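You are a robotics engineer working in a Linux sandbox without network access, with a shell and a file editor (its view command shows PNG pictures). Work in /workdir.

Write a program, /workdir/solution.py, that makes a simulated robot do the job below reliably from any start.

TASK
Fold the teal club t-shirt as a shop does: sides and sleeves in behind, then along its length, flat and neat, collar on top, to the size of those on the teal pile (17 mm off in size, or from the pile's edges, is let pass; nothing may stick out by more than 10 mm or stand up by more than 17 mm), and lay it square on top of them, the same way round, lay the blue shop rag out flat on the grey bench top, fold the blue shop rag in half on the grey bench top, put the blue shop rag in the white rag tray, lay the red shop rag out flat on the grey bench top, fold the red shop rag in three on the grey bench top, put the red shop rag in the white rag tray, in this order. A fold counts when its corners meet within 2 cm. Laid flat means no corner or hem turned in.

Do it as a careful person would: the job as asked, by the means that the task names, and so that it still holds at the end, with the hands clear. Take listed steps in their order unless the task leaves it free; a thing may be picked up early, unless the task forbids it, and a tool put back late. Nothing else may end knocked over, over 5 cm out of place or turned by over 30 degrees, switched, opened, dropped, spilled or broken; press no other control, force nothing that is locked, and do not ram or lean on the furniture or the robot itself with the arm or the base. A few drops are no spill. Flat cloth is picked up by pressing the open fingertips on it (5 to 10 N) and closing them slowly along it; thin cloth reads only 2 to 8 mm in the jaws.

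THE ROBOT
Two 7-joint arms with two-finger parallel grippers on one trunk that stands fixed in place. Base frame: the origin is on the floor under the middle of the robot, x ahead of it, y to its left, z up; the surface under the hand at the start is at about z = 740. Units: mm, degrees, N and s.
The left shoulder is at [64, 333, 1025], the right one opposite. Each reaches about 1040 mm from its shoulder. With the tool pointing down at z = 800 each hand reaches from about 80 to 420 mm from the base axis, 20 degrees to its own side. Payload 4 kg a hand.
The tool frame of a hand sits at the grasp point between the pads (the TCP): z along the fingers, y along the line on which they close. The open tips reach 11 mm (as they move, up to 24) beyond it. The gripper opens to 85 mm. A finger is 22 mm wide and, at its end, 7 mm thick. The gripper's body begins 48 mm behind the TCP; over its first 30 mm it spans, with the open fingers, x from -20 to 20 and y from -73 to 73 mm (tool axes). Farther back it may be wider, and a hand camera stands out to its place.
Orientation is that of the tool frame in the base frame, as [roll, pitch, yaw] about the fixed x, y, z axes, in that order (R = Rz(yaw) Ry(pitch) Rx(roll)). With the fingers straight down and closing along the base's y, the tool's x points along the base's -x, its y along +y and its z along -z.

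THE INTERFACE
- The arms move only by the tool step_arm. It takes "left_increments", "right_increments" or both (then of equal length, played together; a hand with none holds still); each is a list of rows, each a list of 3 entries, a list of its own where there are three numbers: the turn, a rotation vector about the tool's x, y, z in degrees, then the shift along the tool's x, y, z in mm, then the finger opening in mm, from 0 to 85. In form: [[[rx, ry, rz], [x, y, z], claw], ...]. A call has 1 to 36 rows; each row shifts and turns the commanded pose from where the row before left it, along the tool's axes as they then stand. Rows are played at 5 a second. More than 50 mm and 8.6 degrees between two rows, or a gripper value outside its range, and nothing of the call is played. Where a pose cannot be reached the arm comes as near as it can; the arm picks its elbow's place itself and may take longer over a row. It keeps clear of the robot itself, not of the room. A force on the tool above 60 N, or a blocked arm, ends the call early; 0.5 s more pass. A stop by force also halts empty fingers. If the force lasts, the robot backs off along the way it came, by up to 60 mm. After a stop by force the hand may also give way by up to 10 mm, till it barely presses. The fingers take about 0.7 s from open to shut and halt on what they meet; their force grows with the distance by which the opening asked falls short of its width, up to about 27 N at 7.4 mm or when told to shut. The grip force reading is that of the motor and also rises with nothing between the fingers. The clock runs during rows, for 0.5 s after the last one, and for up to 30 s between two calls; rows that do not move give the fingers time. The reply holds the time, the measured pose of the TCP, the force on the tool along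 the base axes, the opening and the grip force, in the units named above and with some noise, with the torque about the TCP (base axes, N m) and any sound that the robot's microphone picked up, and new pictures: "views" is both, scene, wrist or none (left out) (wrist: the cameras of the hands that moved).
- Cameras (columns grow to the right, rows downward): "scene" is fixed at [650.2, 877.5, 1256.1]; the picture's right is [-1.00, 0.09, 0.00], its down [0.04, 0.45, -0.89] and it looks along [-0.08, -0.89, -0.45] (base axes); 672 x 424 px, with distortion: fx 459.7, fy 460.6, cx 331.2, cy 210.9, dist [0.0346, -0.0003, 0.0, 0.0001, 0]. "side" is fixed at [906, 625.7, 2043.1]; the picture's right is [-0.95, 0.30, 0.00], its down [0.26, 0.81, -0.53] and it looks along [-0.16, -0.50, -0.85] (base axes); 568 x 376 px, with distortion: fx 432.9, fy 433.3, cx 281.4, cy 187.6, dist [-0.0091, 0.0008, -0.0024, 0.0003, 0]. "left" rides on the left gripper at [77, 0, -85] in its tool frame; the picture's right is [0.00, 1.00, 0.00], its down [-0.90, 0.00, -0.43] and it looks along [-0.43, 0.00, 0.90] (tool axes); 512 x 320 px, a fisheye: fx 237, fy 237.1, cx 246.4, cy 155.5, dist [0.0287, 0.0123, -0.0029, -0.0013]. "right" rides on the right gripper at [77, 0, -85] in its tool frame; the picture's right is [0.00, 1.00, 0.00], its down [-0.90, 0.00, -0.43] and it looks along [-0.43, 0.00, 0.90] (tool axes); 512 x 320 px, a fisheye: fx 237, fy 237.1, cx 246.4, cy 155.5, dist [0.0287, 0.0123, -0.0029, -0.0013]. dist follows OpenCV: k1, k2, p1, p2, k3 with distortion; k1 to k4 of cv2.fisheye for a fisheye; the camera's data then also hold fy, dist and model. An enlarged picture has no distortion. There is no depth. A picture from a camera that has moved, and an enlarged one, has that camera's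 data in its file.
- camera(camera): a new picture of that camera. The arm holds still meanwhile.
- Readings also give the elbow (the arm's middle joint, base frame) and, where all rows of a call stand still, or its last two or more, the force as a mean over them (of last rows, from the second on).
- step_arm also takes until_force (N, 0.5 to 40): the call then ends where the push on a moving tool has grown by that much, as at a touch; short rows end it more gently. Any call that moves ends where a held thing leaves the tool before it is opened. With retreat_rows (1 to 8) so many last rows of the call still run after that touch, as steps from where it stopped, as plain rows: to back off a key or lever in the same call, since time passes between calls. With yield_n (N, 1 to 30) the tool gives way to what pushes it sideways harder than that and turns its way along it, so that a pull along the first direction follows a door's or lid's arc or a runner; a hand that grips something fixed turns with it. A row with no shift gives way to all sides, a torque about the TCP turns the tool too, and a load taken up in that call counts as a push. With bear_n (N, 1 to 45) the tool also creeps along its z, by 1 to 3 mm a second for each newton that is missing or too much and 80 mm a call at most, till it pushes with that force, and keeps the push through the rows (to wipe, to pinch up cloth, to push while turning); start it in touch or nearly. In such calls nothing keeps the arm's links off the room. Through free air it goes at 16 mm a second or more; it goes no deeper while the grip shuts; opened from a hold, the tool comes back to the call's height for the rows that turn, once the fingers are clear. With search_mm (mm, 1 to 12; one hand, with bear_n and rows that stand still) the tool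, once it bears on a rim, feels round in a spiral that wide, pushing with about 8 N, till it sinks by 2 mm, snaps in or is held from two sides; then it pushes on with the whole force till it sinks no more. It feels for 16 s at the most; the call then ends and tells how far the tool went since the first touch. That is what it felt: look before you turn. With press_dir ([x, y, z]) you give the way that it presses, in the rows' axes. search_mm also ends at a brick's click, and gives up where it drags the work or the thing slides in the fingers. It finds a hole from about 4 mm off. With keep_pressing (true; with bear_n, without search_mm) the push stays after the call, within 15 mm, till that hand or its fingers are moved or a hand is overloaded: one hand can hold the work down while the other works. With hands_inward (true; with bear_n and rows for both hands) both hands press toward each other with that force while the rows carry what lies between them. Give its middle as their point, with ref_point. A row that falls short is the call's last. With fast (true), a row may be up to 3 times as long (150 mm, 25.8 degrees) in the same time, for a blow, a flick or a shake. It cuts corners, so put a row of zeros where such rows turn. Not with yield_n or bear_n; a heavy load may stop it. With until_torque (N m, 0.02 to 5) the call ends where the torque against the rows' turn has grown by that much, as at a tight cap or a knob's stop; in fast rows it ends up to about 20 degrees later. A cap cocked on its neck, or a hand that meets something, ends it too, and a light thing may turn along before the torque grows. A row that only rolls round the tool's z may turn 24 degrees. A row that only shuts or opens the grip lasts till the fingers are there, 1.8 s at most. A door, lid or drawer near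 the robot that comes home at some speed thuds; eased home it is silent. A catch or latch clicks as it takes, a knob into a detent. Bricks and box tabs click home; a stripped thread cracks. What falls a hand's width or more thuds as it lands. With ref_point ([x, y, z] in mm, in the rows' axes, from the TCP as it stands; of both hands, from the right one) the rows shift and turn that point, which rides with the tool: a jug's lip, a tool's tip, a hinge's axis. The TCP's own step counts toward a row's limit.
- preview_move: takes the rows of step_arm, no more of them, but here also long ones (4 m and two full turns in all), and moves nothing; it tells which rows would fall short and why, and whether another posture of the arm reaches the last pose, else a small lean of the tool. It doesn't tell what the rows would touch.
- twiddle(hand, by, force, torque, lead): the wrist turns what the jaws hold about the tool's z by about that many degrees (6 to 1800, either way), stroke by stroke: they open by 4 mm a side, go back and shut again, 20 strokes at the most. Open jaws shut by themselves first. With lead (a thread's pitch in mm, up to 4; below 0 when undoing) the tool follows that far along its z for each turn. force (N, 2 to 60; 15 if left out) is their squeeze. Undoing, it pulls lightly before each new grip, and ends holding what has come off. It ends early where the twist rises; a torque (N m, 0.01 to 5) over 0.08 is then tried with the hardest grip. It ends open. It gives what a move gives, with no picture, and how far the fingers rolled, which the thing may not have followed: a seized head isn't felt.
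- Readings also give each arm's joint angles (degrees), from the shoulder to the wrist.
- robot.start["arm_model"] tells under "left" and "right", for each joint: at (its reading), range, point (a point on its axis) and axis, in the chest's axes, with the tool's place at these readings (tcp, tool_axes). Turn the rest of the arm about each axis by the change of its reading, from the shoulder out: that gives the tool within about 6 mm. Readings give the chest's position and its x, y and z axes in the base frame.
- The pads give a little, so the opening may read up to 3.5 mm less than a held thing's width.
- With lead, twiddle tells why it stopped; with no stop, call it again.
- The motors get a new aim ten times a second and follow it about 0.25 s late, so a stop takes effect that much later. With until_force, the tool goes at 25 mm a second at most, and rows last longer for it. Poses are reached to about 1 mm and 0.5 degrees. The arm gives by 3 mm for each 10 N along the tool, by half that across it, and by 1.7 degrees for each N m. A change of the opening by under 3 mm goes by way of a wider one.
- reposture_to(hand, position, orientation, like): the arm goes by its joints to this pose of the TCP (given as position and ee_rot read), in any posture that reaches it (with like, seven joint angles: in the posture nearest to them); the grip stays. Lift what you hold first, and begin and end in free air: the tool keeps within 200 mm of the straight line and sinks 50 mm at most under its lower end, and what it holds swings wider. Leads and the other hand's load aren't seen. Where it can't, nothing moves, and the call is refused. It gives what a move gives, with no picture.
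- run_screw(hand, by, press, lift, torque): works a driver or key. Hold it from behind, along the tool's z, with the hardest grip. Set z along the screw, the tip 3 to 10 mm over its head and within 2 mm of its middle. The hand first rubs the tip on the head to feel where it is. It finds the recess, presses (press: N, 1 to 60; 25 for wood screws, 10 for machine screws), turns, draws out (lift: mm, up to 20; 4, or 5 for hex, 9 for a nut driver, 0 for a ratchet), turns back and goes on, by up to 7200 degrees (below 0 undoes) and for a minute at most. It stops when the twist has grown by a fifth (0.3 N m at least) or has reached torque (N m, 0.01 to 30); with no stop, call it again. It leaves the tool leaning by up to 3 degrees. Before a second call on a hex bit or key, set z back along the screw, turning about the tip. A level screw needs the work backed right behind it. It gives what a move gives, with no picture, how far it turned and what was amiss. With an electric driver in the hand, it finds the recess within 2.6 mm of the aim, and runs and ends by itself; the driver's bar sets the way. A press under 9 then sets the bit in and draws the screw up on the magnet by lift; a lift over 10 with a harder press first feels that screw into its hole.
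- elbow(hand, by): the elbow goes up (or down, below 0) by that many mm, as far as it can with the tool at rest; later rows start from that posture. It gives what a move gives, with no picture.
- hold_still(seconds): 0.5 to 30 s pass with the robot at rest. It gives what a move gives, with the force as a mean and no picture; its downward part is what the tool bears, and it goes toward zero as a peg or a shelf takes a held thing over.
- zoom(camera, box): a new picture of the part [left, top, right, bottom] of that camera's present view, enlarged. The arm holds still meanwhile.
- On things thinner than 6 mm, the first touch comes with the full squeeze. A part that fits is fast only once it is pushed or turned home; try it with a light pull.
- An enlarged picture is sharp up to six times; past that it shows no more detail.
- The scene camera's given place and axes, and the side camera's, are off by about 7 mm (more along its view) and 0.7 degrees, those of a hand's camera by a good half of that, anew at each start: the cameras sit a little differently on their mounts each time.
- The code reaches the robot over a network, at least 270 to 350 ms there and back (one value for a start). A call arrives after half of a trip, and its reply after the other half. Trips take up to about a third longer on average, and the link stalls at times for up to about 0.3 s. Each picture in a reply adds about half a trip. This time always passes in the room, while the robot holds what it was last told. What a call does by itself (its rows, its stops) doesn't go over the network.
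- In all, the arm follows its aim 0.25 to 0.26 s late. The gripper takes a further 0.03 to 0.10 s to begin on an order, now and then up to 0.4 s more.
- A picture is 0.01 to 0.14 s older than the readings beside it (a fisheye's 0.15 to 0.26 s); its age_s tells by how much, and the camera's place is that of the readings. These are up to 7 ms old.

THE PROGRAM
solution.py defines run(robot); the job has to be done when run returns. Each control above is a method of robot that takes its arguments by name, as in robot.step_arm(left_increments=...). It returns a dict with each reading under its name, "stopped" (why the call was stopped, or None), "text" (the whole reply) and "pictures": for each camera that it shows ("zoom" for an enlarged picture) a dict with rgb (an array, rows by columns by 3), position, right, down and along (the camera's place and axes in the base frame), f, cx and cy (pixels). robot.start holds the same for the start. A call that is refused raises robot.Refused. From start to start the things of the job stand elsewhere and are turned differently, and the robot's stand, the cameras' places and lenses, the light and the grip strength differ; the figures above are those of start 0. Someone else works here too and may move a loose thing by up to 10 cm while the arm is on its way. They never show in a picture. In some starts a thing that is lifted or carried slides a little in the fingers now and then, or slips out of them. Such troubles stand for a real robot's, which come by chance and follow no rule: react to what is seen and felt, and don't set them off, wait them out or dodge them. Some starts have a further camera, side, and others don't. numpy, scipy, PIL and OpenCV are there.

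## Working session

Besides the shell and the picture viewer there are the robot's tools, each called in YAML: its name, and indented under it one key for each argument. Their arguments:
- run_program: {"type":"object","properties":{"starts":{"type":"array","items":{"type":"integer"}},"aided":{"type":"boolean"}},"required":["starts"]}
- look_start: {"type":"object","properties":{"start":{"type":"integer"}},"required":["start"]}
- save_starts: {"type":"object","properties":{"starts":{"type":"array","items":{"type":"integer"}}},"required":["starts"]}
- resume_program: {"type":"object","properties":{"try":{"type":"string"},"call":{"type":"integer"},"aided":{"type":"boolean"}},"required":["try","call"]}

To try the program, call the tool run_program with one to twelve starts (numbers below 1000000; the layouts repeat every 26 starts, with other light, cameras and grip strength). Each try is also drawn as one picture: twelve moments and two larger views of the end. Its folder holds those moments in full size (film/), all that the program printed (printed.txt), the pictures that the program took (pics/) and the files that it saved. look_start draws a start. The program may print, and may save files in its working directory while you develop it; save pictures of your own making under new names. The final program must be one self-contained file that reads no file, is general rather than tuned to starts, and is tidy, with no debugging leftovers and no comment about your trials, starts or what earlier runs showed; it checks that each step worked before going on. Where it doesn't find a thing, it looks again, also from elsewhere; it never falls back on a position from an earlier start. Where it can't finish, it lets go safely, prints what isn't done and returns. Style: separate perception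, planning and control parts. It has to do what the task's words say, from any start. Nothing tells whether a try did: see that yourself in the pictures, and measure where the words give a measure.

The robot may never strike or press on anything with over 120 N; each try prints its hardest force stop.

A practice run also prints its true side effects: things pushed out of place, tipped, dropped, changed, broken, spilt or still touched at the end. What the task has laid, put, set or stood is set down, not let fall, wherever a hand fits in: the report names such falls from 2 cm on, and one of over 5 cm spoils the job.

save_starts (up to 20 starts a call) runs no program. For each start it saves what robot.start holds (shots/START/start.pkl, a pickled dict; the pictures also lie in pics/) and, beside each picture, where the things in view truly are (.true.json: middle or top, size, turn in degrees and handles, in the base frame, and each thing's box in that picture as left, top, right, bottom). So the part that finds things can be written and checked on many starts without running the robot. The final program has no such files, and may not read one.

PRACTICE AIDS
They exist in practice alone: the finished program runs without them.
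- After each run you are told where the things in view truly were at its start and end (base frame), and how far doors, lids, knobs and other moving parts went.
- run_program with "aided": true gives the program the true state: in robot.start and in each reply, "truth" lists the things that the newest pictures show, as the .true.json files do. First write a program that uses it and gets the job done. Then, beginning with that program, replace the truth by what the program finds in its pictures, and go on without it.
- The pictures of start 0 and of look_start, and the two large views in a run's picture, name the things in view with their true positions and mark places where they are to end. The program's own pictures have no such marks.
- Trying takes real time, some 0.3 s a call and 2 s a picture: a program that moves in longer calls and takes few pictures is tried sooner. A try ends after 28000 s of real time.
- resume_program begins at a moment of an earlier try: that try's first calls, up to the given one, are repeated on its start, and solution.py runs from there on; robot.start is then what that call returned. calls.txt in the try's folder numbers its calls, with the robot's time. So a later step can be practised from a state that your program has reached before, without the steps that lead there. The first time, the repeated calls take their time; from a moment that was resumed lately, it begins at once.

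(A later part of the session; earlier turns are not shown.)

```bash
cd /workdir; ls; ls src exp tools runs | head -120; wc -l src/*.py
```

```text
exp
old
out
pics
runs
shots
solution.py
src
start0
tools
exp:
e1.py
e2.py
e3.py
e4.py
e5.py
e6.py
e7.py

runs:
003_start0
004_start0
005_start0
005_start2
005_start4
006_start0
006_start10
006_start2
006_start4
006_start5
006_start6
006_start7
006_start9
007_start0
007_start2
007_start5
007_start7
008_start0
008_start1
008_start11
008_start14
008_start15
008_start16
008_start19
008_start3
008_start5
008_start7
008_start8
008_start9

src:
a_head.py
b_kin.py
d_cam.py
dev_starts.py
e_see.py
f_fit.py
g_plan.py
h_ctl.py
i_eyes.py
j_moves.py
k_job.py
z_dev.py

tools:
b.sh
dd.py
grid.py
load.py
mock.py
mont.py
overview.py
t_cal.py
t_col.py
t_fit.py
t_lay.py
t_pink.py
t_things.py
   50 src/a_head.py
  208 src/b_kin.py
  174 src/d_cam.py
    1 src/dev_starts.py
  158 src/e_see.py
  151 src/f_fit.py
  215 src/g_plan.py
  250 src/h_ctl.py
  128 src/i_eyes.py
  127 src/j_moves.py
  108 src/k_job.py
   59 src/z_dev.py
 1629 total
```

```bash
cd /workdir; cat src/a_head.py src/b_kin.py
```

```text
import copy
import itertools
import math
import time

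import cv2
import numpy as np
from scipy import ndimage
from scipy.optimize import least_squares, minimize
from scipy.spatial.transform import Rotation

HANDS = ("left", "right")
OTHER = {"left": "right", "right": "left"}
SIDE = {"left": 1.0, "right": -1.0}
BENCH = 740.0
TRAY_SIZE = (330.0, 200.0)
TRAY_RIM = BENCH + 28
PILE_SIZE = (217.0, 179.0)
PILE_TOP = BENCH + 40
CLOTHS = {"teal": "teal t-shirt", "blue": "blue rag", "red": "red rag"}


class Trouble(Exception):
    """A step could not be carried out."""


def unit(v):
    v = np.asarray(v, float)
    return v / max(np.linalg.norm(v), 1e-9)


def length(v):
    return float(np.linalg.norm(v))


def heading(v):
    return math.degrees(math.atan2(v[1], v[0]))


def direction(degrees):
    return np.array([math.cos(math.radians(degrees)), math.sin(math.radians(degrees))])


def left_of(v):
    return np.array([-v[1], v[0]])


def wrap(degrees, period=360.0):
    return (degrees + period / 2) % period - period / 2


# ======================================================================================
# Kinematics
# ======================================================================================
# A pose is [x, y, z, yaw, lean_x, lean_y]: the TCP's place, the turn about the fingers
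# (not wrapped, so that it also tells which way round the wrist goes) and the angle by
# which the fingers lean away from straight down, as a vector along the bench.

FINGERS_DOWN = np.diag([-1.0, 1.0, -1.0])
CAMERA_ON_TOOL = np.array([77.0, 0.0, -85.0])
CAMERA_AXES = np.array([[0.0, 1.0, 0.0], [-0.902, 0.0, -0.432], [-0.432, 0.0, 0.902]])
HAND_BALLS = np.array([(0, 0, -240), (0, 0, -170), (0, 0, -110), (0, 0, -65), CAMERA_ON_TOOL,
                       (0, 45, -55), (0, -45, -55), (0, 0, -15), (0, 0, 22)], float)
BALL_RADII = np.array([52, 52, 52, 65, 55, 50, 50, 55, 50, 48, 48, 42, 28, 22, 22, 26, 18], float)
ROW_TURN = 7.9


def turn_matrix(axis, radians):
    x, y, z = axis
    c, s = math.cos(radians), math.sin(radians)
    k = 1 - c
    return np.array([[c + x * x * k, x * y * k - z * s, x * z * k + y * s],
                     [y * x * k + z * s, c + y * y * k, y * z * k - x * s],
                     [z * x * k - y * s, z * y * k + x * s, c + z * z * k]])


def lean_matrix(lean):
    size = math.hypot(lean[0], lean[1])
    if size < 1e-6:
        return np.eye(3)
    return turn_matrix((lean[1] / size, -lean[0] / size, 0.0), math.radians(size))


def tool_axes(pose):
    return lean_matrix(pose[4:6]) @ turn_matrix((0, 0, 1), math.radians(pose[3])) @ FINGERS_DOWN


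def tool_at(place, yaw, lean=(0.0, 0.0), point=(0.0, 0.0, 0.0)):
    """The pose that puts a point of the tool at a place."""
    pose = np.array([*place, yaw, *lean], float)
    pose[:3] -= tool_axes(pose) @ point
    return pose


def shifted(pose, xy=(0.0, 0.0), up=0.0):
    return pose + (*xy, up, 0.0, 0.0, 0.0)


def turn_vector(matrix):
    axis = 0.5 * np.array([matrix[2, 1] - matrix[1, 2], matrix[0, 2] - matrix[2, 0],
                           matrix[1, 0] - matrix[0, 1]])
    sine = length(axis)
    return axis if sine < 1e-9 else axis * math.atan2(sine, (np.trace(matrix) - 1) / 2) / sine


def fingertips(opening=0.0):
    """The point between the fingertips; they swing on arcs, so it depends on the opening."""
    return np.array([0.0, 0.0, 24.0 - 57.0 + math.sqrt(57.0 ** 2 - (opening / 2 - 5.0) ** 2)])


class Arm:
    """The joints of one arm."""

    def __init__(self, model, chest):
        self.at = np.array(model["at"], float)
        self.low, self.high = np.array(model["range"], float).T
        self.points = np.array(model["point"], float) + chest
        self.axes = np.array([unit(a) for a in model["axis"]])
        self.tcp = np.array(model["tcp"], float) + chest
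        self.tool = Rotation.from_matrix(np.array(model["tool_axes"], float).T).as_matrix()
        self.shoulder = np.array([*self.points[0, :2], self.points[1, 2]])
        self.upper = length(self.points[3] - self.shoulder)
        self.fore = length(self.points[5] - self.points[3])
        self.hand = length(self.tcp - self.points[5])
        self.roll_sense = np.sign(self.axes[6] @ self.tool[:, 2])
        self.base_sense = np.sign(self.axes[0, 2])

    def forward(self, joints):
        """The tool's place and axes, and each joint's point and axis."""
        turn, shift = np.eye(3), np.zeros(3)
        points, axes = np.empty((7, 3)), np.empty((7, 3))
        for i in range(7):
            points[i] = turn @ self.points[i] + shift
            axes[i] = turn @ self.axes[i]
            turn = turn @ turn_matrix(self.axes[i], math.radians(joints[i] - self.at[i]))
            shift = points[i] - turn @ self.points[i]
        return turn @ self.tcp + shift, turn @ self.tool, points, axes

    def solve(self, joints, pose, rounds=8, like=None):
        """The nearest joint angles for a pose, or None. With like, they are drawn toward these."""
        goal = tool_axes(pose)
        joints = np.array(joints, float)
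        for done in range(rounds):
            tcp, tool, points, axes = self.forward(joints)
            miss = np.concatenate([(pose[:3] - tcp) / 1000, 0.3 * turn_vector(goal @ tool.T)])
            drawing = like is not None and done < rounds - 6
            if length(miss) < 7e-4 and not drawing:
                return joints
            lever = tcp - points
            swing = axes[:, [1, 2, 0]] * lever[:, [2, 0, 1]] - axes[:, [2, 0, 1]] * lever[:, [1, 2, 0]]
            jacobian = np.vstack([swing.T / 1000, 0.3 * axes.T])
            wish = 0.4 * np.radians(like - joints) if drawing else np.zeros(7)
            free = np.ones(7)
            for _ in range(3):
                used = jacobian * free
                step = wish * free + used.T @ np.linalg.solve(
                    used @ used.T + 2e-5 * np.eye(6), miss - used @ wish)
                stuck = ((joints >= self.high - 2) & (step > 0)) | ((joints <= self.low + 2) & (step < 0))
                if not stuck.any():
                    break
                free[stuck] = 0
            step = np.degrees(step)
            joints = np.clip(joints + step * min(1.0, 15 / max(np.abs(step).max(), 1e-9)),
                             self.low + 2, self.high - 2)
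        return None

    def upright(self, pose):
        """The arm's bearing and its three bends for a pose, with the elbow straight up."""
        fingers = tool_axes(pose)[:, 2]
        wrist = pose[:3] - self.hand * fingers - self.shoulder
        out, span = math.hypot(wrist[0], wrist[1]), length(wrist)
        reach = min(span, self.upper + self.fore - 1)
        at_shoulder = math.acos(np.clip((self.upper ** 2 + reach ** 2 - self.fore ** 2) / (2 * self.upper * reach), -1, 1))
        at_elbow = math.acos(np.clip((reach ** 2 - self.upper ** 2 - self.fore ** 2) / (2 * self.upper * self.fore), -1, 1))
        dip = math.atan2(out, wrist[2]) - at_shoulder
        forearm = np.array([*(math.sin(dip + at_elbow) * unit(wrist[:2])), math.cos(dip + at_elbow)])
        bend = math.acos(np.clip(forearm @ fingers, -1, 1))
        return heading(wrist), math.degrees(dip), math.degrees(at_elbow), math.degrees(bend), span

    def natural(self, pose, swivel=0.0):
        """Joint angles for a pose with the elbow up (or swung aside by about swivel), or None."""
        bearing, dip, elbow, bend, _ = self.upright(pose)
        roll = self.roll_sense * (180 + bearing - pose[3])
        like = np.array([self.base_sense * bearing + swivel / 2, max(dip, 10), swivel, elbow, -swivel / 2, bend, roll])
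        joints = self.solve(np.clip(like, self.low + 5, self.high - 5), pose, rounds=22, like=like)
        return joints if joints is not None and abs(joints[6] - roll) < 150 else None

    def postures(self, pose):
        found = (self.natural(pose, swivel) for swivel in (0, 35, -35, 70, -70))
        return (joints for joints in found if joints is not None)

    def at_ease(self, pose):
        """Whether a pose leaves the joints some play."""
        _, _, _, bend, span = self.upright(pose)
        return bend < 104 and 262 < span < self.upper + self.fore - 25

    def posed(self, place, yaw, lean=(0.0, 0.0), point=(0.0, 0.0, 0.0)):
        """The pose that puts a point of the tool at a place, leaning as nearly so as the arm allows."""
        outward = unit(np.asarray(place[:2]) - self.shoulder[:2])
        for more in sorted(range(-45, 91, 3), key=abs):
            pose = tool_at(place, yaw, np.add(lean, more * outward), point)
            if self.at_ease(pose):
                break
        return pose

    def mid_yaw(self, xy):
        """The yaw at which the last joint stands in the middle of its range."""
        return 180 + heading(np.asarray(xy[:2]) - self.shoulder[:2])

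    def yaws(self, xy, yaw, period=180.0):
        """Of the yaws that are alike, those that the last joint allows; the easiest first."""
        middle = self.mid_yaw(xy)
        nearest = wrap(yaw - middle, period)
        return [middle + off for off in (nearest, nearest - math.copysign(period, nearest)) if abs(off) < 160]

    def pose_of(self, place, angles, joints):
        axes = Rotation.from_euler("xyz", angles, degrees=True).as_matrix()
        fingers = axes[:, 2]
        lean = math.degrees(math.acos(np.clip(-fingers[2], -1, 1))) * unit(fingers[:2])
        yaw = heading((lean_matrix(lean).T @ axes @ FINGERS_DOWN)[:, 0])
        expected = self.mid_yaw(place - self.hand * fingers) - self.roll_sense * joints[6]
        return tool_at(place, expected + wrap(yaw - expected), lean)

    def balls(self, joints):
        """The centres of balls that cover the arm; the last one is at the fingertips."""
        tcp, tool, points, _ = self.forward(joints)
        upper = self.shoulder + np.outer((0.3, 0.55, 0.8), points[3] - self.shoulder)
        fore = points[3] + np.outer((0, 0.25, 0.5, 0.75, 1), points[5] - points[3])
        return np.vstack([upper, fore, tcp + HAND_BALLS @ tool.T])

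    def trace(self, joints, poses):
        """The joint angles at the last of these poses and the balls at each; None if one is out of reach."""
        balls = []
        for pose in poses:
            joints = self.solve(joints, pose)
            if joints is None:
                return None
            balls.append(self.balls(joints))
        return joints, np.array(balls)


def in_step(starts, ways, pace):
    """Cuts the ways of one or both hands into rows that keep step with each other."""
    rows = {h: [] for h in ways}
    last = dict(starts)
    for i, step in enumerate(np.broadcast_to(pace, len(next(iter(ways.values()))))):
        changes = {h: ways[h][i] - last[h] for h in ways}
        count = max(math.ceil(max(length(c[:3]) / step, length(c[3:]) / ROW_TURN, 1) - 1e-6) for c in changes.values())
        for h in ways:
            rows[h] += [last[h] + changes[h] * k / count for k in range(1, count + 1)]
            last[h] = ways[h][i]
    return rows


def arms_apart(first, second):
    """The least gap between two arms along their rows of balls."""
    gaps = np.linalg.norm(first[..., :, None, :] - second[..., None, :, :], axis=-1)
    return (gaps - BALL_RADII[:, None] - BALL_RADII).min() - 14
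```

```bash
cd /workdir; cat src/d_cam.py src/e_see.py
```

```text
# ======================================================================================
# Perception: cameras
# ======================================================================================

class Grid:
    """A top view of part of the bench: rows run toward the robot, columns to its right."""

    def __init__(self, low, high, cell):
        self.cell = cell
        self.corner = np.array(high, float)
        self.shape = tuple(int(v) for v in np.ceil((self.corner - np.asarray(low)) / cell))

    @classmethod
    def around(cls, points, margin, cell):
        points = np.reshape(points, (-1, 2))
        return cls(points.min(0) - margin, points.max(0) + margin, cell)

    def places(self):
        return self.corner - self.cell * np.stack(np.indices(self.shape), -1)

    def place(self, cells):
        return self.corner - self.cell * np.asarray(cells, float)

    def index(self, places):
        return (self.corner - np.asarray(places, float)) / self.cell

    def points(self, mask):
        return self.place(np.argwhere(mask))

    def read(self, image, places):
        cells = np.moveaxis(self.index(places), -1, 0)
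        return ndimage.map_coordinates(image, cells, order=1, mode="nearest")

    def fill(self, polygon):
        mask = np.zeros(self.shape, np.uint8)
        cv2.fillPoly(mask, [np.round(self.index(polygon)[:, ::-1] * 8).astype(np.int32)], 1, shift=3)
        return mask > 0


class View:
    """A picture of a hand's camera; mount corrects the camera's turn (radians) and place."""

    FINGER = np.array([[x, y, z] for x in (-12, 12) for y, z in ((40, 11), (51, 11), (39, -25), (80, -25), (80, -70))])
    PALM = np.array([[x, y, z] for x in (-22, 30) for y in (-80, 80) for z in (-44, -80)])

    def __init__(self, picture, mount=np.zeros(6), bench_colour=(0.0, 0.0)):
        self.rgb, self.bench_colour = picture["rgb"], bench_colour
        self.given_axes = np.array([picture["right"], picture["down"], picture["along"]], float)
        self.given_place = np.array(picture["position"], float)
        self.focal = np.array([picture["f"], picture.get("fy", picture["f"])], float)
        self.middle = np.array([picture["cx"], picture["cy"]], float)
        self.bend = np.array(picture["dist"], float) if picture.get("model") == "fisheye" else None
        self.clear = self.clear_of_fingers()
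        self.correct(mount)

    def from_pose(self, pose):
        """The view that the camera will have at a pose of its hand."""
        view, axes = copy.copy(self), tool_axes(pose)
        view.axes, view.place = CAMERA_AXES @ axes.T, pose[:3] + axes @ CAMERA_ON_TOOL
        return view

    def correct(self, mount):
        self.axes = Rotation.from_rotvec(mount[:3]).as_matrix() @ self.given_axes
        self.place = self.given_place + mount[3:] @ self.given_axes

    def pixels(self, rays):
        across = np.hypot(rays[..., 0], rays[..., 1]) + 1e-9
        angle = np.arctan2(across, rays[..., 2])
        if self.bend is None:
            radius = np.tan(np.minimum(angle, 1.3))
        else:
            radius = angle * np.polyval([*self.bend[::-1], 1], np.minimum(angle, 1.3) ** 2)
        return rays[..., :2] * (radius / across)[..., None] * self.focal + self.middle

    def rays(self, places, z):
        """The lines of sight to places at a height, in the camera's axes."""
        places = np.asarray(places, float)
        return (np.concatenate([places, np.full(places.shape[:-1] + (1,), z)], -1) - self.place) @ self.axes.T

    def project(self, places, z):
        return self.pixels(self.rays(places, z))

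    def meet(self, rays, z):
        """Where lines of sight meet a height."""
        rays = rays @ self.axes
        return self.place[:2] + rays[..., :2] * (z - self.place[2]) / rays[..., 2:]

    def clear_of_fingers(self):
        """The pixels that the open fingers do not hide."""
        mask = np.ones(self.rgb.shape[:2], np.uint8)
        for part in (self.FINGER, self.FINGER * (1, -1, 1), self.PALM):
            rays = (part - CAMERA_ON_TOOL) @ CAMERA_AXES.T
            outline = np.concatenate([a + (rays - a) * t for a in rays for t in (0, 0.25, 0.5)])
            spots = np.clip(self.pixels(outline), -4000, 4000).astype(np.int32)
            cv2.fillConvexPoly(mask, cv2.convexHull(spots), 0)
        return mask

    def sees(self, places, z):
        rays = self.rays(places, z)
        spots = np.moveaxis(self.pixels(rays)[..., ::-1], -1, 0)
        return (ndimage.map_coordinates(self.clear, spots, order=0) > 0) & (
            rays[..., 2] > 0.52 * np.linalg.norm(rays, axis=-1))

    def top(self, grid, z):
        """The picture as seen from straight above, and where it holds anything."""
        places = grid.places()
        spots = self.project(places, z).astype(np.float32)
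        return cv2.remap(self.rgb, spots, None, cv2.INTER_CUBIC, borderMode=cv2.BORDER_REPLICATE), self.sees(places, z)


def log_colours(image, blur=0.8):
    """Brightness, redness and blueness, on scales on which the light only adds an offset."""
    red, green, blue = np.moveaxis(np.log(cv2.GaussianBlur(image.astype(np.float32), (0, 0), blur) + 3), -1, 0)
    return np.stack([(red + green + blue) / 3, red - green, blue - green], -1)


def grain_matches(first, second, grid, reach):
    """Pairs of places at which two top views show the same patch of the bench's grain."""
    (a, a_good), (b, b_good) = first, second
    half, pairs = 18, []
    both = cv2.erode((a_good & b_good).astype(np.uint8), np.ones((2 * half + 1,) * 2), borderValue=0)
    edge = half + reach
    for row in range(edge, grid.shape[0] - edge, half):
        for column in range(edge, grid.shape[1] - edge, half):
            if not both[row, column]:
                continue
            score = cv2.matchTemplate(b[row - edge:row + edge + 1, column - edge:column + edge + 1],
                                      a[row - half:row + half + 1, column - half:column + half + 1],
                                      cv2.TM_CCOEFF_NORMED)
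            i, k = np.unravel_index(score.argmax(), score.shape)
            if score[i, k] > 0.5 and 0 < i < 2 * reach and 0 < k < 2 * reach:
                fine = [(s[0] - s[2]) / (2 * (s[0] - 2 * s[1] + s[2]) - 1e-9)
                        for s in (score[i - 1:i + 2, k], score[i, k - 1:k + 2])]
                pairs.append([(row, column), (row + i - reach + fine[0], column + k - reach + fine[1])])
    return grid.place(np.reshape(pairs, (-1, 2, 2)))


def bench_grain(view, grid):
    image, seen = view.top(grid, BENCH)
    colours = log_colours(image)
    usual = np.median(colours[seen], axis=0)
    good = seen & (np.abs(colours - usual) < (0.45, 0.07, 0.07)).all(-1)
    grain = colours[..., 0] - cv2.GaussianBlur(colours[..., 0], (0, 0), 5)
    return np.clip(grain, -0.06, 0.06), cv2.morphologyEx(good.astype(np.uint8), cv2.MORPH_CLOSE, np.ones((3, 3))) > 0


def calibrate(shots):
    """The mounts of the hands' cameras that make these pictures agree on the bench's grain."""
    grid = Grid((220, -500), (960, 560), 2.0)
    views = [View(picture) for _, picture in shots]
    doubt = np.array(2 * ([0.007] * 3 + [3.0] * 3))

    def apply(errors):
        mounts = dict(zip(HANDS, (errors * doubt).reshape(2, 6)))
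        for (hand, _), view in zip(shots, views):
            view.correct(mounts[hand])
        return mounts

    def misses(errors):
        apply(errors)
        return np.concatenate([(a.meet(ra, BENCH) - b.meet(rb, BENCH)).ravel() for a, ra, b, rb in links] + [errors])

    errors = np.zeros(12)
    for reach in (10, 3):
        apply(errors)
        grains = [bench_grain(view, grid) for view in views]
        links = []
        for i, k in itertools.combinations(range(len(views)), 2):
            pairs = grain_matches(grains[i], grains[k], grid, reach)
            links.append((views[i], views[i].rays(pairs[:, 0], BENCH), views[k], views[k].rays(pairs[:, 1], BENCH)))
        errors = least_squares(misses, errors, loss="soft_l1").x
    return apply(errors)


# ======================================================================================
# Perception: things on the bench
# ======================================================================================

class Box:
    """A rectangle on the bench: its middle, the way its length points, its length and width."""

    def __init__(self, centre, axis, size):
        self.centre, self.axis, self.size = np.array(centre, float), unit(axis), np.array(size, float)

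    @classmethod
    def around(cls, points, hint):
        """The least rectangle round the points, with the axis that lies nearest to hint."""
        centre, size, angle = cv2.minAreaRect(np.asarray(points, np.float32))
        quarters = round(wrap(heading(hint) - angle) / 90)
        return cls(centre, direction(angle + 90 * quarters), size[::-1] if quarters % 2 else size)

    def at(self, along, across):
        return self.centre + along * self.axis + across * left_of(self.axis)

    def local(self, places):
        return (np.asarray(places) - self.centre) @ np.array([self.axis, left_of(self.axis)]).T

    def outline(self, margin=0.0):
        half = self.size / 2 + margin
        return np.array([self.at(*(half * signs)) for signs in ((1, 1), (1, -1), (-1, -1), (-1, 1))])

    def distance(self, places):
        return np.linalg.norm(np.maximum(np.abs(self.local(places)) - self.size / 2, 0), axis=-1)


class Sight:
    """Pictures merged into one top view of colours, measured against the bench's colour."""

    def __init__(self, grid, z, views):
        self.grid, self.z = grid, z
        self.colours = np.zeros(grid.shape + (3,), np.float32)
        self.merit = np.zeros(grid.shape)
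        self.slant = np.zeros(grid.shape + (2,))
        for view in views:
            self.add(view)

    def add(self, view):
        image, seen = view.top(self.grid, self.z)
        colours = log_colours(image, 1.0 / self.grid.cell + 0.2) - (0, *view.bench_colour)
        bare = seen & (np.abs(colours[..., 1:]) < 0.05).all(-1)
        colours[..., 0] -= np.median(colours[..., 0][bare]) if bare.any() else 4.7
        height = view.place[2] - self.z
        slant = (view.place[:2] - self.grid.places()) / height
        merit = seen * view.focal[0] / height / (1 + (slant ** 2).sum(-1))
        better = merit > self.merit
        self.colours[better], self.merit[better], self.slant[better] = colours[better], merit[better], slant[better]

    def taken_by(self, box, top):
        """Where the pictures show a box of this height."""
        places = self.grid.places()
        return (box.distance(places) < 14) | (box.distance(places + self.slant * (top - self.z)) < 6)

    def tint(self, name):
        bright, red, blue = np.moveaxis(self.colours, -1, 0)
        return (self.merit > 0) & {
            "teal": (red < -0.22) & (blue < -0.6 * red) & (blue > -0.2),
            "blue": (blue > 0.2) & (red < 0) & (blue > -0.9 * red),
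            "red": (red > 0.42) & (blue > -0.2) & (blue < 0.04),
            "pink": (red > 0.13) & (red < 0.65) & (blue > 0.035) & (blue < 0.2),
            "bench": (np.abs(red) < 0.045) & (np.abs(blue) < 0.1)}[name]

    def cloths(self, colour, least, without=False):
        """The patches of this colour, with their prints, of at least so many square mm; largest first."""
        mask = self.tint(colour)
        if colour == "teal":
            near = ndimage.distance_transform_edt(~mask) * self.grid.cell < 22
            printed = self.tint("pink") | ((self.colours[..., 0] > 0.4) & ndimage.binary_erosion(
                near, iterations=round(22 / self.grid.cell)))
            mask |= near & printed
        mask = ndimage.binary_opening(ndimage.binary_closing(mask) & ~np.asarray(without))
        labels, count = ndimage.label(mask)
        found = [ndimage.binary_fill_holes(labels == 1 + i) for i, size in enumerate(np.bincount(labels.ravel())[1:])
                 if size * self.grid.cell ** 2 > least / 2]
        return sorted((m for m in found if self.area(m) > least), key=self.area, reverse=True)

    def area(self, mask):
        return mask.sum() * self.grid.cell ** 2

    def cut_off(self, mask):
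        """The places at which a patch runs out of what was seen."""
        unseen = ndimage.binary_dilation(self.merit == 0, iterations=3, border_value=1)
        return self.grid.points(mask & unseen)


def bench_colour(view):
    image, seen = view.top(Grid((250, -400), (750, 400), 4.0), BENCH)
    tints = log_colours(image)[seen][:, 1:]
    usual = np.median(tints, axis=0)
    return np.median(tints[(np.abs(tints - usual) < 0.08).all(-1)], axis=0)


def bench_end(sight, side):
    """The first edge, going out to one side, that runs straight along the whole bench."""
    grid = sight.grid
    places = grid.places()
    things = sight.tint("teal") | sight.tint("blue") | sight.tint("red") | (sight.merit == 0)
    band = (places[..., 0] > 220) & ~ndimage.binary_dilation(things, iterations=6)
    steps = ndimage.gaussian_filter(sight.colours, (2, 1, 0), (0, 1, 0)) * (1, 4, 4)
    columns = np.flatnonzero((band.sum(0) * grid.cell > 150) & (side * places[0, :, 1] > 400))[::-side]
    strength = np.array([length(np.median(steps[band[:, c], c], axis=0)) for c in columns])
    first = np.flatnonzero(strength > 0.35 * strength.max())[0]
    return places[0, columns[first + strength[first:first + 3].argmax()], 1]


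def find_pile(sight, near=None):
    """The top shirt of the pile, its axis pointing to the collar; None if it isn't in view."""
    pink = sight.tint("pink")
    best, found = 0.0, None
    for mask in sight.cloths("teal", 20000):
        points, flower = sight.grid.points(mask), sight.grid.points(mask & pink)
        if sight.area(mask & pink) < 1200:
            continue
        box = Box.around(points, points.mean(0) - flower.mean(0))
        filled = sight.area(mask) / box.size.prod()
        if filled > best and (near is None or length(box.centre - near) < 160):
            best, found = filled, box
    return found


def find_tray(sight, wall):
    """The tray's rim, in a top view at the rim's height; wall is where that view leaves the bench."""
    grid = sight.grid
    bright, red, _ = np.moveaxis(sight.colours, -1, 0)
    places = grid.places()
    known = (sight.merit > 0) & (places[..., 0] > 200) & (places[..., 1] > wall)
    known &= ~ndimage.binary_dilation(sight.tint("red") | sight.tint("blue") | sight.tint("teal"), iterations=3)
    white = known * (np.clip(red / 0.08, 0, 1) + np.clip(bright / 0.3, 0, 1) - 0.9).astype(np.float32)
    slopes = [known * ndimage.gaussian_filter(bright, 1.5 / grid.cell, order) / grid.cell for order in ((1, 0), (0, 1))]
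    stamp = Grid((-210, -210), (210, 210), grid.cell)
    tries = []
    for angle in range(0, 180, 4):
        shape = stamp.fill(Box((0, 0), direction(angle), TRAY_SIZE).outline()).astype(np.float32)
        score = cv2.filter2D(white, -1, shape / shape.sum(), borderType=cv2.BORDER_CONSTANT)
        tries.append((score.max(), *grid.place(np.unravel_index(score.argmax(), score.shape)), angle))
    score, *rough = max(tries)
    if score < 0.1:
        return None

    def edge(guess):
        box = Box(guess[:2], direction(guess[2]), TRAY_SIZE)
        corners, total = box.outline(), 0.0
        for a, b in zip(corners, np.roll(corners, 1, 0)):
            along, out = np.linspace(a, b, 40), unit((a + b) / 2 - box.centre)
            total += np.clip(out[0] * grid.read(slopes[0], along) + out[1] * grid.read(slopes[1], along),
                             -0.02, 0.05).mean()
        return total

    for steps in ((4, 4, 1.5), (1, 1, 0.4)):
        rough = max((rough + np.multiply(k, steps) for k in itertools.product(range(-3, 4), repeat=3)), key=edge)
    return Box(rough[:2], direction(rough[2]), TRAY_SIZE)
```

```bash
cd /workdir; cat src/f_fit.py src/g_plan.py
```

```text
# ======================================================================================
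# Perception: how a cloth lies
# ======================================================================================
# A pattern is a cloth's outline when it lies flat. The shirt's points are (down from
# the collar, across from the middle); a rag's are measured from its middle.

SHIRT_HALF = [(14, 0), (11, 28), (0, 51), (9, 60), (45, 138), (110, 249), (189, 194), (163, 153), (178, 158), (431, 157)]
SHIRT = np.array(SHIRT_HALF + [(down, -across) for down, across in SHIRT_HALF[:0:-1]], float)
RAG_SIDE = 272.0
RAG = RAG_SIDE / 2 * np.array([(1, 1), (1, -1), (-1, -1), (-1, 1)], float)


def rotated(points, degrees):
    axis = direction(degrees)
    return np.asarray(points, float) @ np.array([axis, left_of(axis)])


class Lie:
    """A pattern on the bench; with a crease (bearing, offset), what lies beyond that line is folded over."""

    def __init__(self, pattern, x, y, angle, *crease):
        self.pattern, self.origin, self.angle = pattern, np.array([x, y], float), angle
        self.normal, self.offset = (direction(crease[0]), crease[1]) if crease else (np.zeros(2), 1e4)
        self.creased = bool(crease)
        self.score = 0.0

    def spread(self, points):
        return self.origin + rotated(points, self.angle)

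    def beyond(self, places):
        return (places - self.origin) @ self.normal - self.offset

    def mirror(self, places):
        return places - 2 * self.beyond(places)[..., None] * self.normal

    def over(self, point):
        return self.beyond(self.spread(point)) > 0

    def at(self, point):
        place = self.spread(point)
        return self.mirror(place) if self.over(point) else place

    def way(self, point, vector):
        """The direction on the bench that a direction of the pattern takes at a point."""
        return unit(self.at(np.add(point, unit(vector))) - self.at(point))

    def clearance(self, point):
        """How far a point keeps from the other layer."""
        if not self.creased:
            return 1e3
        twin = self.mirror(self.spread(point))
        return -cv2.pointPolygonTest(self.spread(self.pattern).astype(np.float32), tuple(twin), True)

    def shadow(self, grid):
        outline = self.spread(self.pattern)
        if not self.creased:
            return grid.fill(outline)
        kept = Box(self.origin + self.normal * (self.offset - 400), self.normal, (800, 1600))
        return (grid.fill(outline) | grid.fill(self.mirror(outline))) & grid.fill(kept.outline())


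class Shape:
    """A cloth's outline as seen from above."""

    def __init__(self, sight, mask):
        self.sight, self.grid, self.mask = sight, sight.grid, mask
        self.points = self.grid.points(mask)
        self.centre = self.points.mean(0)
        self.area = sight.area(mask)
        self.printed = sight.area(mask & sight.tint("pink")) > 150
        depth = ndimage.distance_transform_edt(mask) - ndimage.distance_transform_edt(~mask)
        self.depth = (depth - 0.5 * np.sign(depth)) * self.grid.cell
        cells = max(cv2.findContours(mask.astype(np.uint8), cv2.RETR_EXTERNAL, cv2.CHAIN_APPROX_NONE)[0], key=len)
        rim = self.grid.place(cells[:, 0, ::-1])
        way = np.concatenate([[0], np.cumsum(np.linalg.norm(np.diff(rim, axis=0), axis=1))])
        self.rim = np.stack([np.interp(np.arange(0, way[-1], 2.0), way, rim[:, i]) for i in range(2)], -1)

    def inside(self, places):
        """How far places lie within the outline."""
        return self.grid.read(self.depth, np.reshape(places, (-1, 2))).reshape(np.shape(places)[:-1])

    def outward(self, place, radius=30.0):
        near = self.points[np.linalg.norm(self.points - place, axis=1) < radius]
        return unit(place - near.mean(0)) if len(near) else unit(place - self.centre)

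    def tip(self, place, outward, radius):
        """The point near a place that stands out farthest in a direction."""
        gaps = np.linalg.norm(self.rim - place, axis=1)
        near = self.rim[gaps <= max(radius, gaps.min())]
        return near[(near @ outward).argmax()]

    def edge(self, place, outward, reach):
        """Where the outline crosses a line through a place."""
        line = place + np.arange(reach, -reach, -1.0)[:, None] * outward
        within = np.flatnonzero(self.inside(line) > 0)
        return line[within[0]] if len(within) else self.tip(place, outward, 0)

    def corners(self, widest=130.0):
        """The outline's corners, each with its angle."""
        before, after = np.roll(self.rim, 14, 0) - self.rim, np.roll(self.rim, -14, 0) - self.rim
        cosines = (before * after).sum(1) / np.maximum(np.linalg.norm(before, axis=1) * np.linalg.norm(after, axis=1), 1)
        angles = np.where(self.inside(self.rim + (before + after) / 4) > 0, np.degrees(np.arccos(cosines.clip(-1, 1))), 180)
        sharpest = (angles == ndimage.minimum_filter1d(angles, 21, mode="wrap")) & (angles < widest)
        return list(zip(self.rim[sharpest], angles[sharpest]))

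    def straight_sides(self):
        """Bearings and places of the longest straight sides of the convex hull."""
        hull = cv2.approxPolyDP(cv2.convexHull(self.rim.astype(np.float32)), 9, True)[:, 0].astype(float)
        sides = sorted(zip(hull, np.roll(hull, 1, 0)), key=lambda side: -length(side[0] - side[1]))[:4]
        normals = [left_of(unit(a - b)) for a, b in sides]
        return [(heading(n * np.sign(n @ (a - self.centre))), (a + b) / 2) for n, (a, b) in zip(normals, sides)]

    def fit(self, pattern):
        """The pattern laid flat and the pattern with one crease that cover this outline best."""
        grid = Grid.around(self.rim, 60, 3.0)
        mask = self.inside(grid.places()) > 0

        def overlap(values):
            shadow = Lie(pattern, *values).shadow(grid)
            return np.count_nonzero(shadow & mask) / np.count_nonzero(shadow | mask)

        def refined(guesses, count):
            tries = []
            for guess in sorted(guesses, key=overlap, reverse=True)[:count]:
                steps = np.diag([10.0, 10.0, 4.0, 4.0, 10.0][:len(guess)])
                tries.append(minimize(lambda v: -overlap(v), guess, method="Nelder-Mead", options={
                    "initial_simplex": np.vstack([guess, guess + steps]), "xatol": 0.4, "fatol": 1e-3}))
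            best = min(tries, key=lambda result: result.fun)
            lie = Lie(pattern, *best.x)
            lie.score = -best.fun
            return lie

        angles = range(0, 90 if pattern is RAG else 360, 8)
        stamp = Grid.around([(0, 0)], np.linalg.norm(pattern, axis=1).max() + 8, 8.0)
        stamps = [stamp.fill(rotated(pattern, angle)).astype(np.float32) for angle in angles]
        middle = np.argwhere(stamps[0]).mean(0)
        flat = [np.array([*(self.centre - rotated(stamp.place(middle), angle)), angle]) for angle in angles]
        creased = []
        wide = Grid.around(self.centre, 600, 8.0)
        for bearing, place in self.straight_sides():
            normal = direction(bearing)
            places = wide.places()
            places -= 2 * np.maximum((places - place) @ normal, 0)[..., None] * normal
            unfolded = (self.inside(places) > 0).astype(np.float32)
            for angle, shape in zip(angles, stamps):
                cover = cv2.filter2D(unfolded, -1, shape, borderType=cv2.BORDER_CONSTANT)
                origin = wide.place(np.unravel_index(cover.argmax(), cover.shape))
                creased.append(np.array([*origin, angle, bearing, (place - origin) @ normal]))
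        return refined(flat, 3), refined(creased, 8)


# ======================================================================================
# Planning
# ======================================================================================

class Room:
    """What the arms and the cloths have to keep clear of."""

    NEAR, FAR, STAND_TOP = 200.0, 990.0, 900.0

    def __init__(self):
        self.right, self.left = -490.0, 500.0
        self.pile = self.tray = None
        self.cloths = {}

    def arm_gap(self, balls):
        """How far rows of balls keep from the walls, the robot's stand, the bench and what stands on it."""
        x, y, z = np.moveaxis(balls, -1, 0)
        under = z - BALL_RADII * (np.arange(len(BALL_RADII)) < len(BALL_RADII) - 1)
        gaps = [y - BALL_RADII - self.right - 12, self.FAR - x - BALL_RADII, under[..., :-1] - BENCH - 4,
                np.maximum(x - self.NEAR + 15, z - self.STAND_TOP) - BALL_RADII]
        if self.pile:
            gaps.append(np.maximum(self.pile.distance(balls[..., :2]) - BALL_RADII - 12, under - PILE_TOP - 3))
        if self.tray:
            off_rim = np.abs((np.abs(self.tray.local(balls[..., :2])) - self.tray.size / 2 + 2).max(-1))
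            gaps.append(np.maximum(off_rim - BALL_RADII, under - TRAY_RIM - 6))
        return min(gap.min() for gap in gaps)

    def space(self, cloth):
        """A function that tells how far places lie from the bench's edges and from the other things."""
        grid = Grid((100, -760), (1100, 860), 8.0)
        places = grid.places()
        x, y = np.moveaxis(places, -1, 0)
        free = (x > self.NEAR) & (x < self.FAR) & (y > self.right) & (y < self.left)
        for box in (self.pile, self.tray):
            free &= box.distance(places) > 0
        for other, shape in self.cloths.items():
            if other != cloth:
                free &= shape.inside(places) < 0
        field = grid.cell * (ndimage.distance_transform_edt(free) - ndimage.distance_transform_edt(~free))
        return lambda spots: grid.read(field, spots)

    def placings(self, cloth, footprint, bearings, bother):
        """Places and bearings for a footprint (points along and across the bearing); the best first.

        bother(places, bearing) adds what else speaks against them.
        """
        space = self.space(cloth)
        places = Grid((220, -500), (900, 700), 20.0).places().reshape(-1, 2)
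        found = []
        for bearing in bearings:
            crowding = np.maximum(28 - space(places[:, None] + rotated(footprint, bearing)), 0)
            costs = 4 * crowding.max(1) + 8 * crowding.mean(1) + bother(places, bearing)
            found += [(costs[i], bearing, places[i]) for i in np.argsort(costs)[:40]]
        given = []
        for cost, bearing, place in sorted(found, key=lambda entry: entry[0]):
            if not any(abs(wrap(bearing - b)) < 20 and length(place - p) < 50 for b, p in given):
                given.append((bearing, place))
                yield place, bearing


class Grip:
    """Where to pinch cloth: at a place on its outline, from which outward leads away from it."""

    def __init__(self, edge, outward, closings=(0, 30, -30), floor=BENCH, opening=None, depth=None):
        self.edge, self.outward, self.floor = np.asarray(edge, float), unit(outward), floor
        self.closings, self.opening, self.depth = closings, opening or V['w'], depth or V['depth']

    def spot(self, closing):
        """The middle of the fingers when they close at this angle to the outward direction."""
        across = abs(math.cos(math.radians(closing)))
        return self.edge - self.outward * (across * (self.depth - self.opening / 2) + (1 - across) * V['inset'])

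    @property
    def held(self):
        """Where the cloth that will leave the shut fingers lies now."""
        return self.edge - self.outward * V['held']


class Stop:
    """A moment of a move: where the fingertips are, and by how much the cloth has turned since the pinch."""

    def __init__(self, places, heights, turn=0.0, pace=45.0, lean=None):
        self.places = np.reshape(places, (-1, 2))
        self.heights = np.broadcast_to(heights, len(self.places))
        self.turn, self.pace, self.lean = turn, pace, lean


class Hold:
    """One hand's way of taking a grip and carrying it."""

    HOVER = 9.0

    def __init__(self, hand, arm, grip, index, spot, yaw, tilt, lean):
        self.hand, self.arm, self.grip, self.index, self.lean = hand, arm, grip, index, lean
        height = grip.floor + self.HOVER + 11 * abs(math.sin(math.radians(tilt)))
        self.pinch = tool_at((*spot, height), yaw, tilt * direction(yaw), fingertips(grip.opening))
        self.traced = {}

    def pose(self, stop):
        place, yaw = stop.places[self.index], self.pinch[3] + stop.turn
        lean = self.lean if stop.lean is None else self.lean + stop.lean[self.index]
        pose = self.arm.posed((*place, stop.heights[self.index]), yaw, lean, fingertips())
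        return shifted(pose, up=np.abs(tool_axes(pose)[2, :2]) @ (11, 8))

    def way(self, stops):
        return [shifted(self.pinch, up=12)] + [self.pose(stop) for stop in stops]

    def balls(self, room, stops, counts, swivel):
        """The arm's balls along the move, or None if it can't be made."""
        if swivel not in self.traced:
            self.traced[swivel] = None
            joints = self.arm.natural(self.pinch, swivel)
            if joints is not None and room.arm_gap(self.arm.balls(joints)) > 0:
                keys = [self.pinch] + self.way(stops)
                poses = [a + (b - a) * k / n for a, b, n in zip(keys, keys[1:], counts) for k in range(1, n + 1)]
                traced = self.arm.trace(joints, poses)
                if traced and room.arm_gap(traced[1]) > 0:
                    self.traced[swivel] = traced[1]
        return self.traced[swivel]


def hold_choices(hand, arm, grip, index, stops):
    """The ways in which a hand may take a grip, each with a cost and the elbow's swivel."""
    choices = []
    for rank, closing in enumerate(grip.closings):
        spot = grip.spot(closing)
        for yaw in arm.yaws(spot, heading(grip.outward) + closing - 90):
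            twist = max(abs(yaw + stop.turn - arm.mid_yaw(stop.places[index])) for stop in stops)
            for tilt in (0, 15, -15, 30, -30, 45, -45):
                leans = [np.zeros(2), np.array([0, -25 * SIDE[hand]]), np.array([0, -45 * SIDE[hand]])]
                for k, lean in enumerate(leans + [tilt * direction(yaw)] * (abs(tilt) > 20)):
                    hold = Hold(hand, arm, grip, index, spot, yaw, tilt, lean)
                    if twist < 185 and 250 < arm.upright(hold.pinch)[4] < arm.upper + arm.fore - 14:
                        cost = 14 * rank + 0.5 * abs(tilt) + 0.5 * length(lean) + 0.25 * max(twist - 90, 0)
                        choices += [(cost + 0.6 * abs(swivel), hold, swivel) for swivel in (0, 45, -45)]
    return sorted(choices, key=lambda choice: choice[0])


def plan_holds(arms, room, grips, stops, effort=60):
    """The holds with which the hands can take these grips through these stops, or None."""
    tips = [np.array([(*grip.edge, grip.floor) for grip in grips])] * 2
    tips += [np.column_stack([stop.places, stop.heights]) for stop in stops]
    turns = np.abs(np.diff([0, 0] + [stop.turn for stop in stops]))
    counts = [1 + int(max(np.linalg.norm(b - a, axis=1).max() / 70, turn / 20))
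              for a, b, turn in zip(tips, tips[1:], turns)]
    teams = []
    for hands in itertools.permutations(HANDS, len(grips)):
        stretch = sum(max(max(length(t[i] - arms[h].shoulder) for t in tips) - 650, 0) for i, h in enumerate(hands))
        choices = [hold_choices(h, arms[h], grips[i], i, stops) for i, h in enumerate(hands)]
        if stretch < 620:
            teams += [(0.1 * stretch + sum(c[0] for c in team), team)
                      for team in itertools.product(*(c[:110] for c in choices))]
    for _, team in sorted(teams, key=lambda entry: entry[0]):
        balls = []
        for _, hold, swivel in team:
            effort -= swivel not in hold.traced
            balls.append(hold.balls(room, stops, counts, swivel))
            if balls[-1] is None:
                break
        else:
            if len(team) == 1 or arms_apart(*balls) > 0:
                return [hold for _, hold, _ in team]
        if effort < 0:
            break
    return None


def hang_stops(grips, centre, hang, above, turn):
    """Stops that lift held cloth till it hangs free and bring the grips above these places."""
    spots = np.array([grip.edge for grip in grips])
    middle, goal = spots.mean(0), above.mean(0)
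    start = middle + np.clip(0.6 * (centre - middle), -120, 120)
    start += (np.clip(start, (380, -250), (640, 330)) - start) * 0.6
    stops = [Stop(spots, grips[0].floor + 45), Stop(spots - middle + start, BENCH + hang + 40)]
    steps = 1 + int(abs(turn) / 40)
    for k in range(1, steps + 1):
        share = k / steps
        apart = rotated(spots - middle, share * turn) * (1 - share) + rotated(above - goal, (share - 1) * turn) * share
        stops.append(Stop(start + (goal - start) * share + apart, BENCH + hang + 40 - 20 * share, share * turn))
    return stops


def lay_stops(ends, bearing, run, floor, turn):
    """Stops that draw hanging cloth out on a surface, toward a bearing, till the grips are at the ends."""
    way = direction(bearing)
    lean = np.tile(-V['lean'] * way, (len(ends), 1))
    last = min(70.0, 0.3 * run)
    return [Stop(ends - last * way, floor + 0.45 * last, turn, lean=lean),
            Stop(ends, floor + V['low'], turn, pace=25, lean=lean)]


def fold_stops(grips, crease, inward, floor):
    """Stops that turn the held flap over the line through crease, toward inward."""
    held = np.array([grip.held for grip in grips])
    flaps = (crease - held) @ inward
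    lean = np.tile(-V['lean'] * inward, (len(grips), 1))
    arc = ((0.3, 0.42, 0), (1.0, 0.8, 0), (1.55, 0.66, 0.5), (1.88, 0.33, 1), (2.0, 0.0, 1))
    return [Stop(held + np.outer(along * flaps, inward), floor + V['low'] + up * flaps, pace=30, lean=share * lean)
            for along, up, share in arc]


def camera_poses(arms, sample, outline):
    """Hands and poses from which a hand's camera sees most of an outline; the best first."""
    middle = (outline.min(0) + outline.max(0)) / 2
    found = []
    for hand, height, ahead, turn in itertools.product(HANDS, (400, 490, 580), (-70, -20, 30, 80), (0, 90)):
        yaw = 180 - turn * SIDE[hand]
        place = np.clip(middle + ahead * direction(yaw + 180), (330, -380), (760, 640))
        pose = arms[hand].posed((*place, BENCH + height), yaw, -10 * direction(yaw), CAMERA_ON_TOOL)
        seen = sample.from_pose(pose).sees(outline, BENCH).mean()
        found.append((600 * (1 - seen) + 0.12 * height + 0.15 * length(place - middle) + 0.25 * turn
                      + 0.5 * length(pose[4:]) + 0.1 * max(-SIDE[hand] * place[1], -60), hand, pose))
    return [(hand, pose) for _, hand, pose in sorted(found, key=lambda entry: entry[0])]
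```

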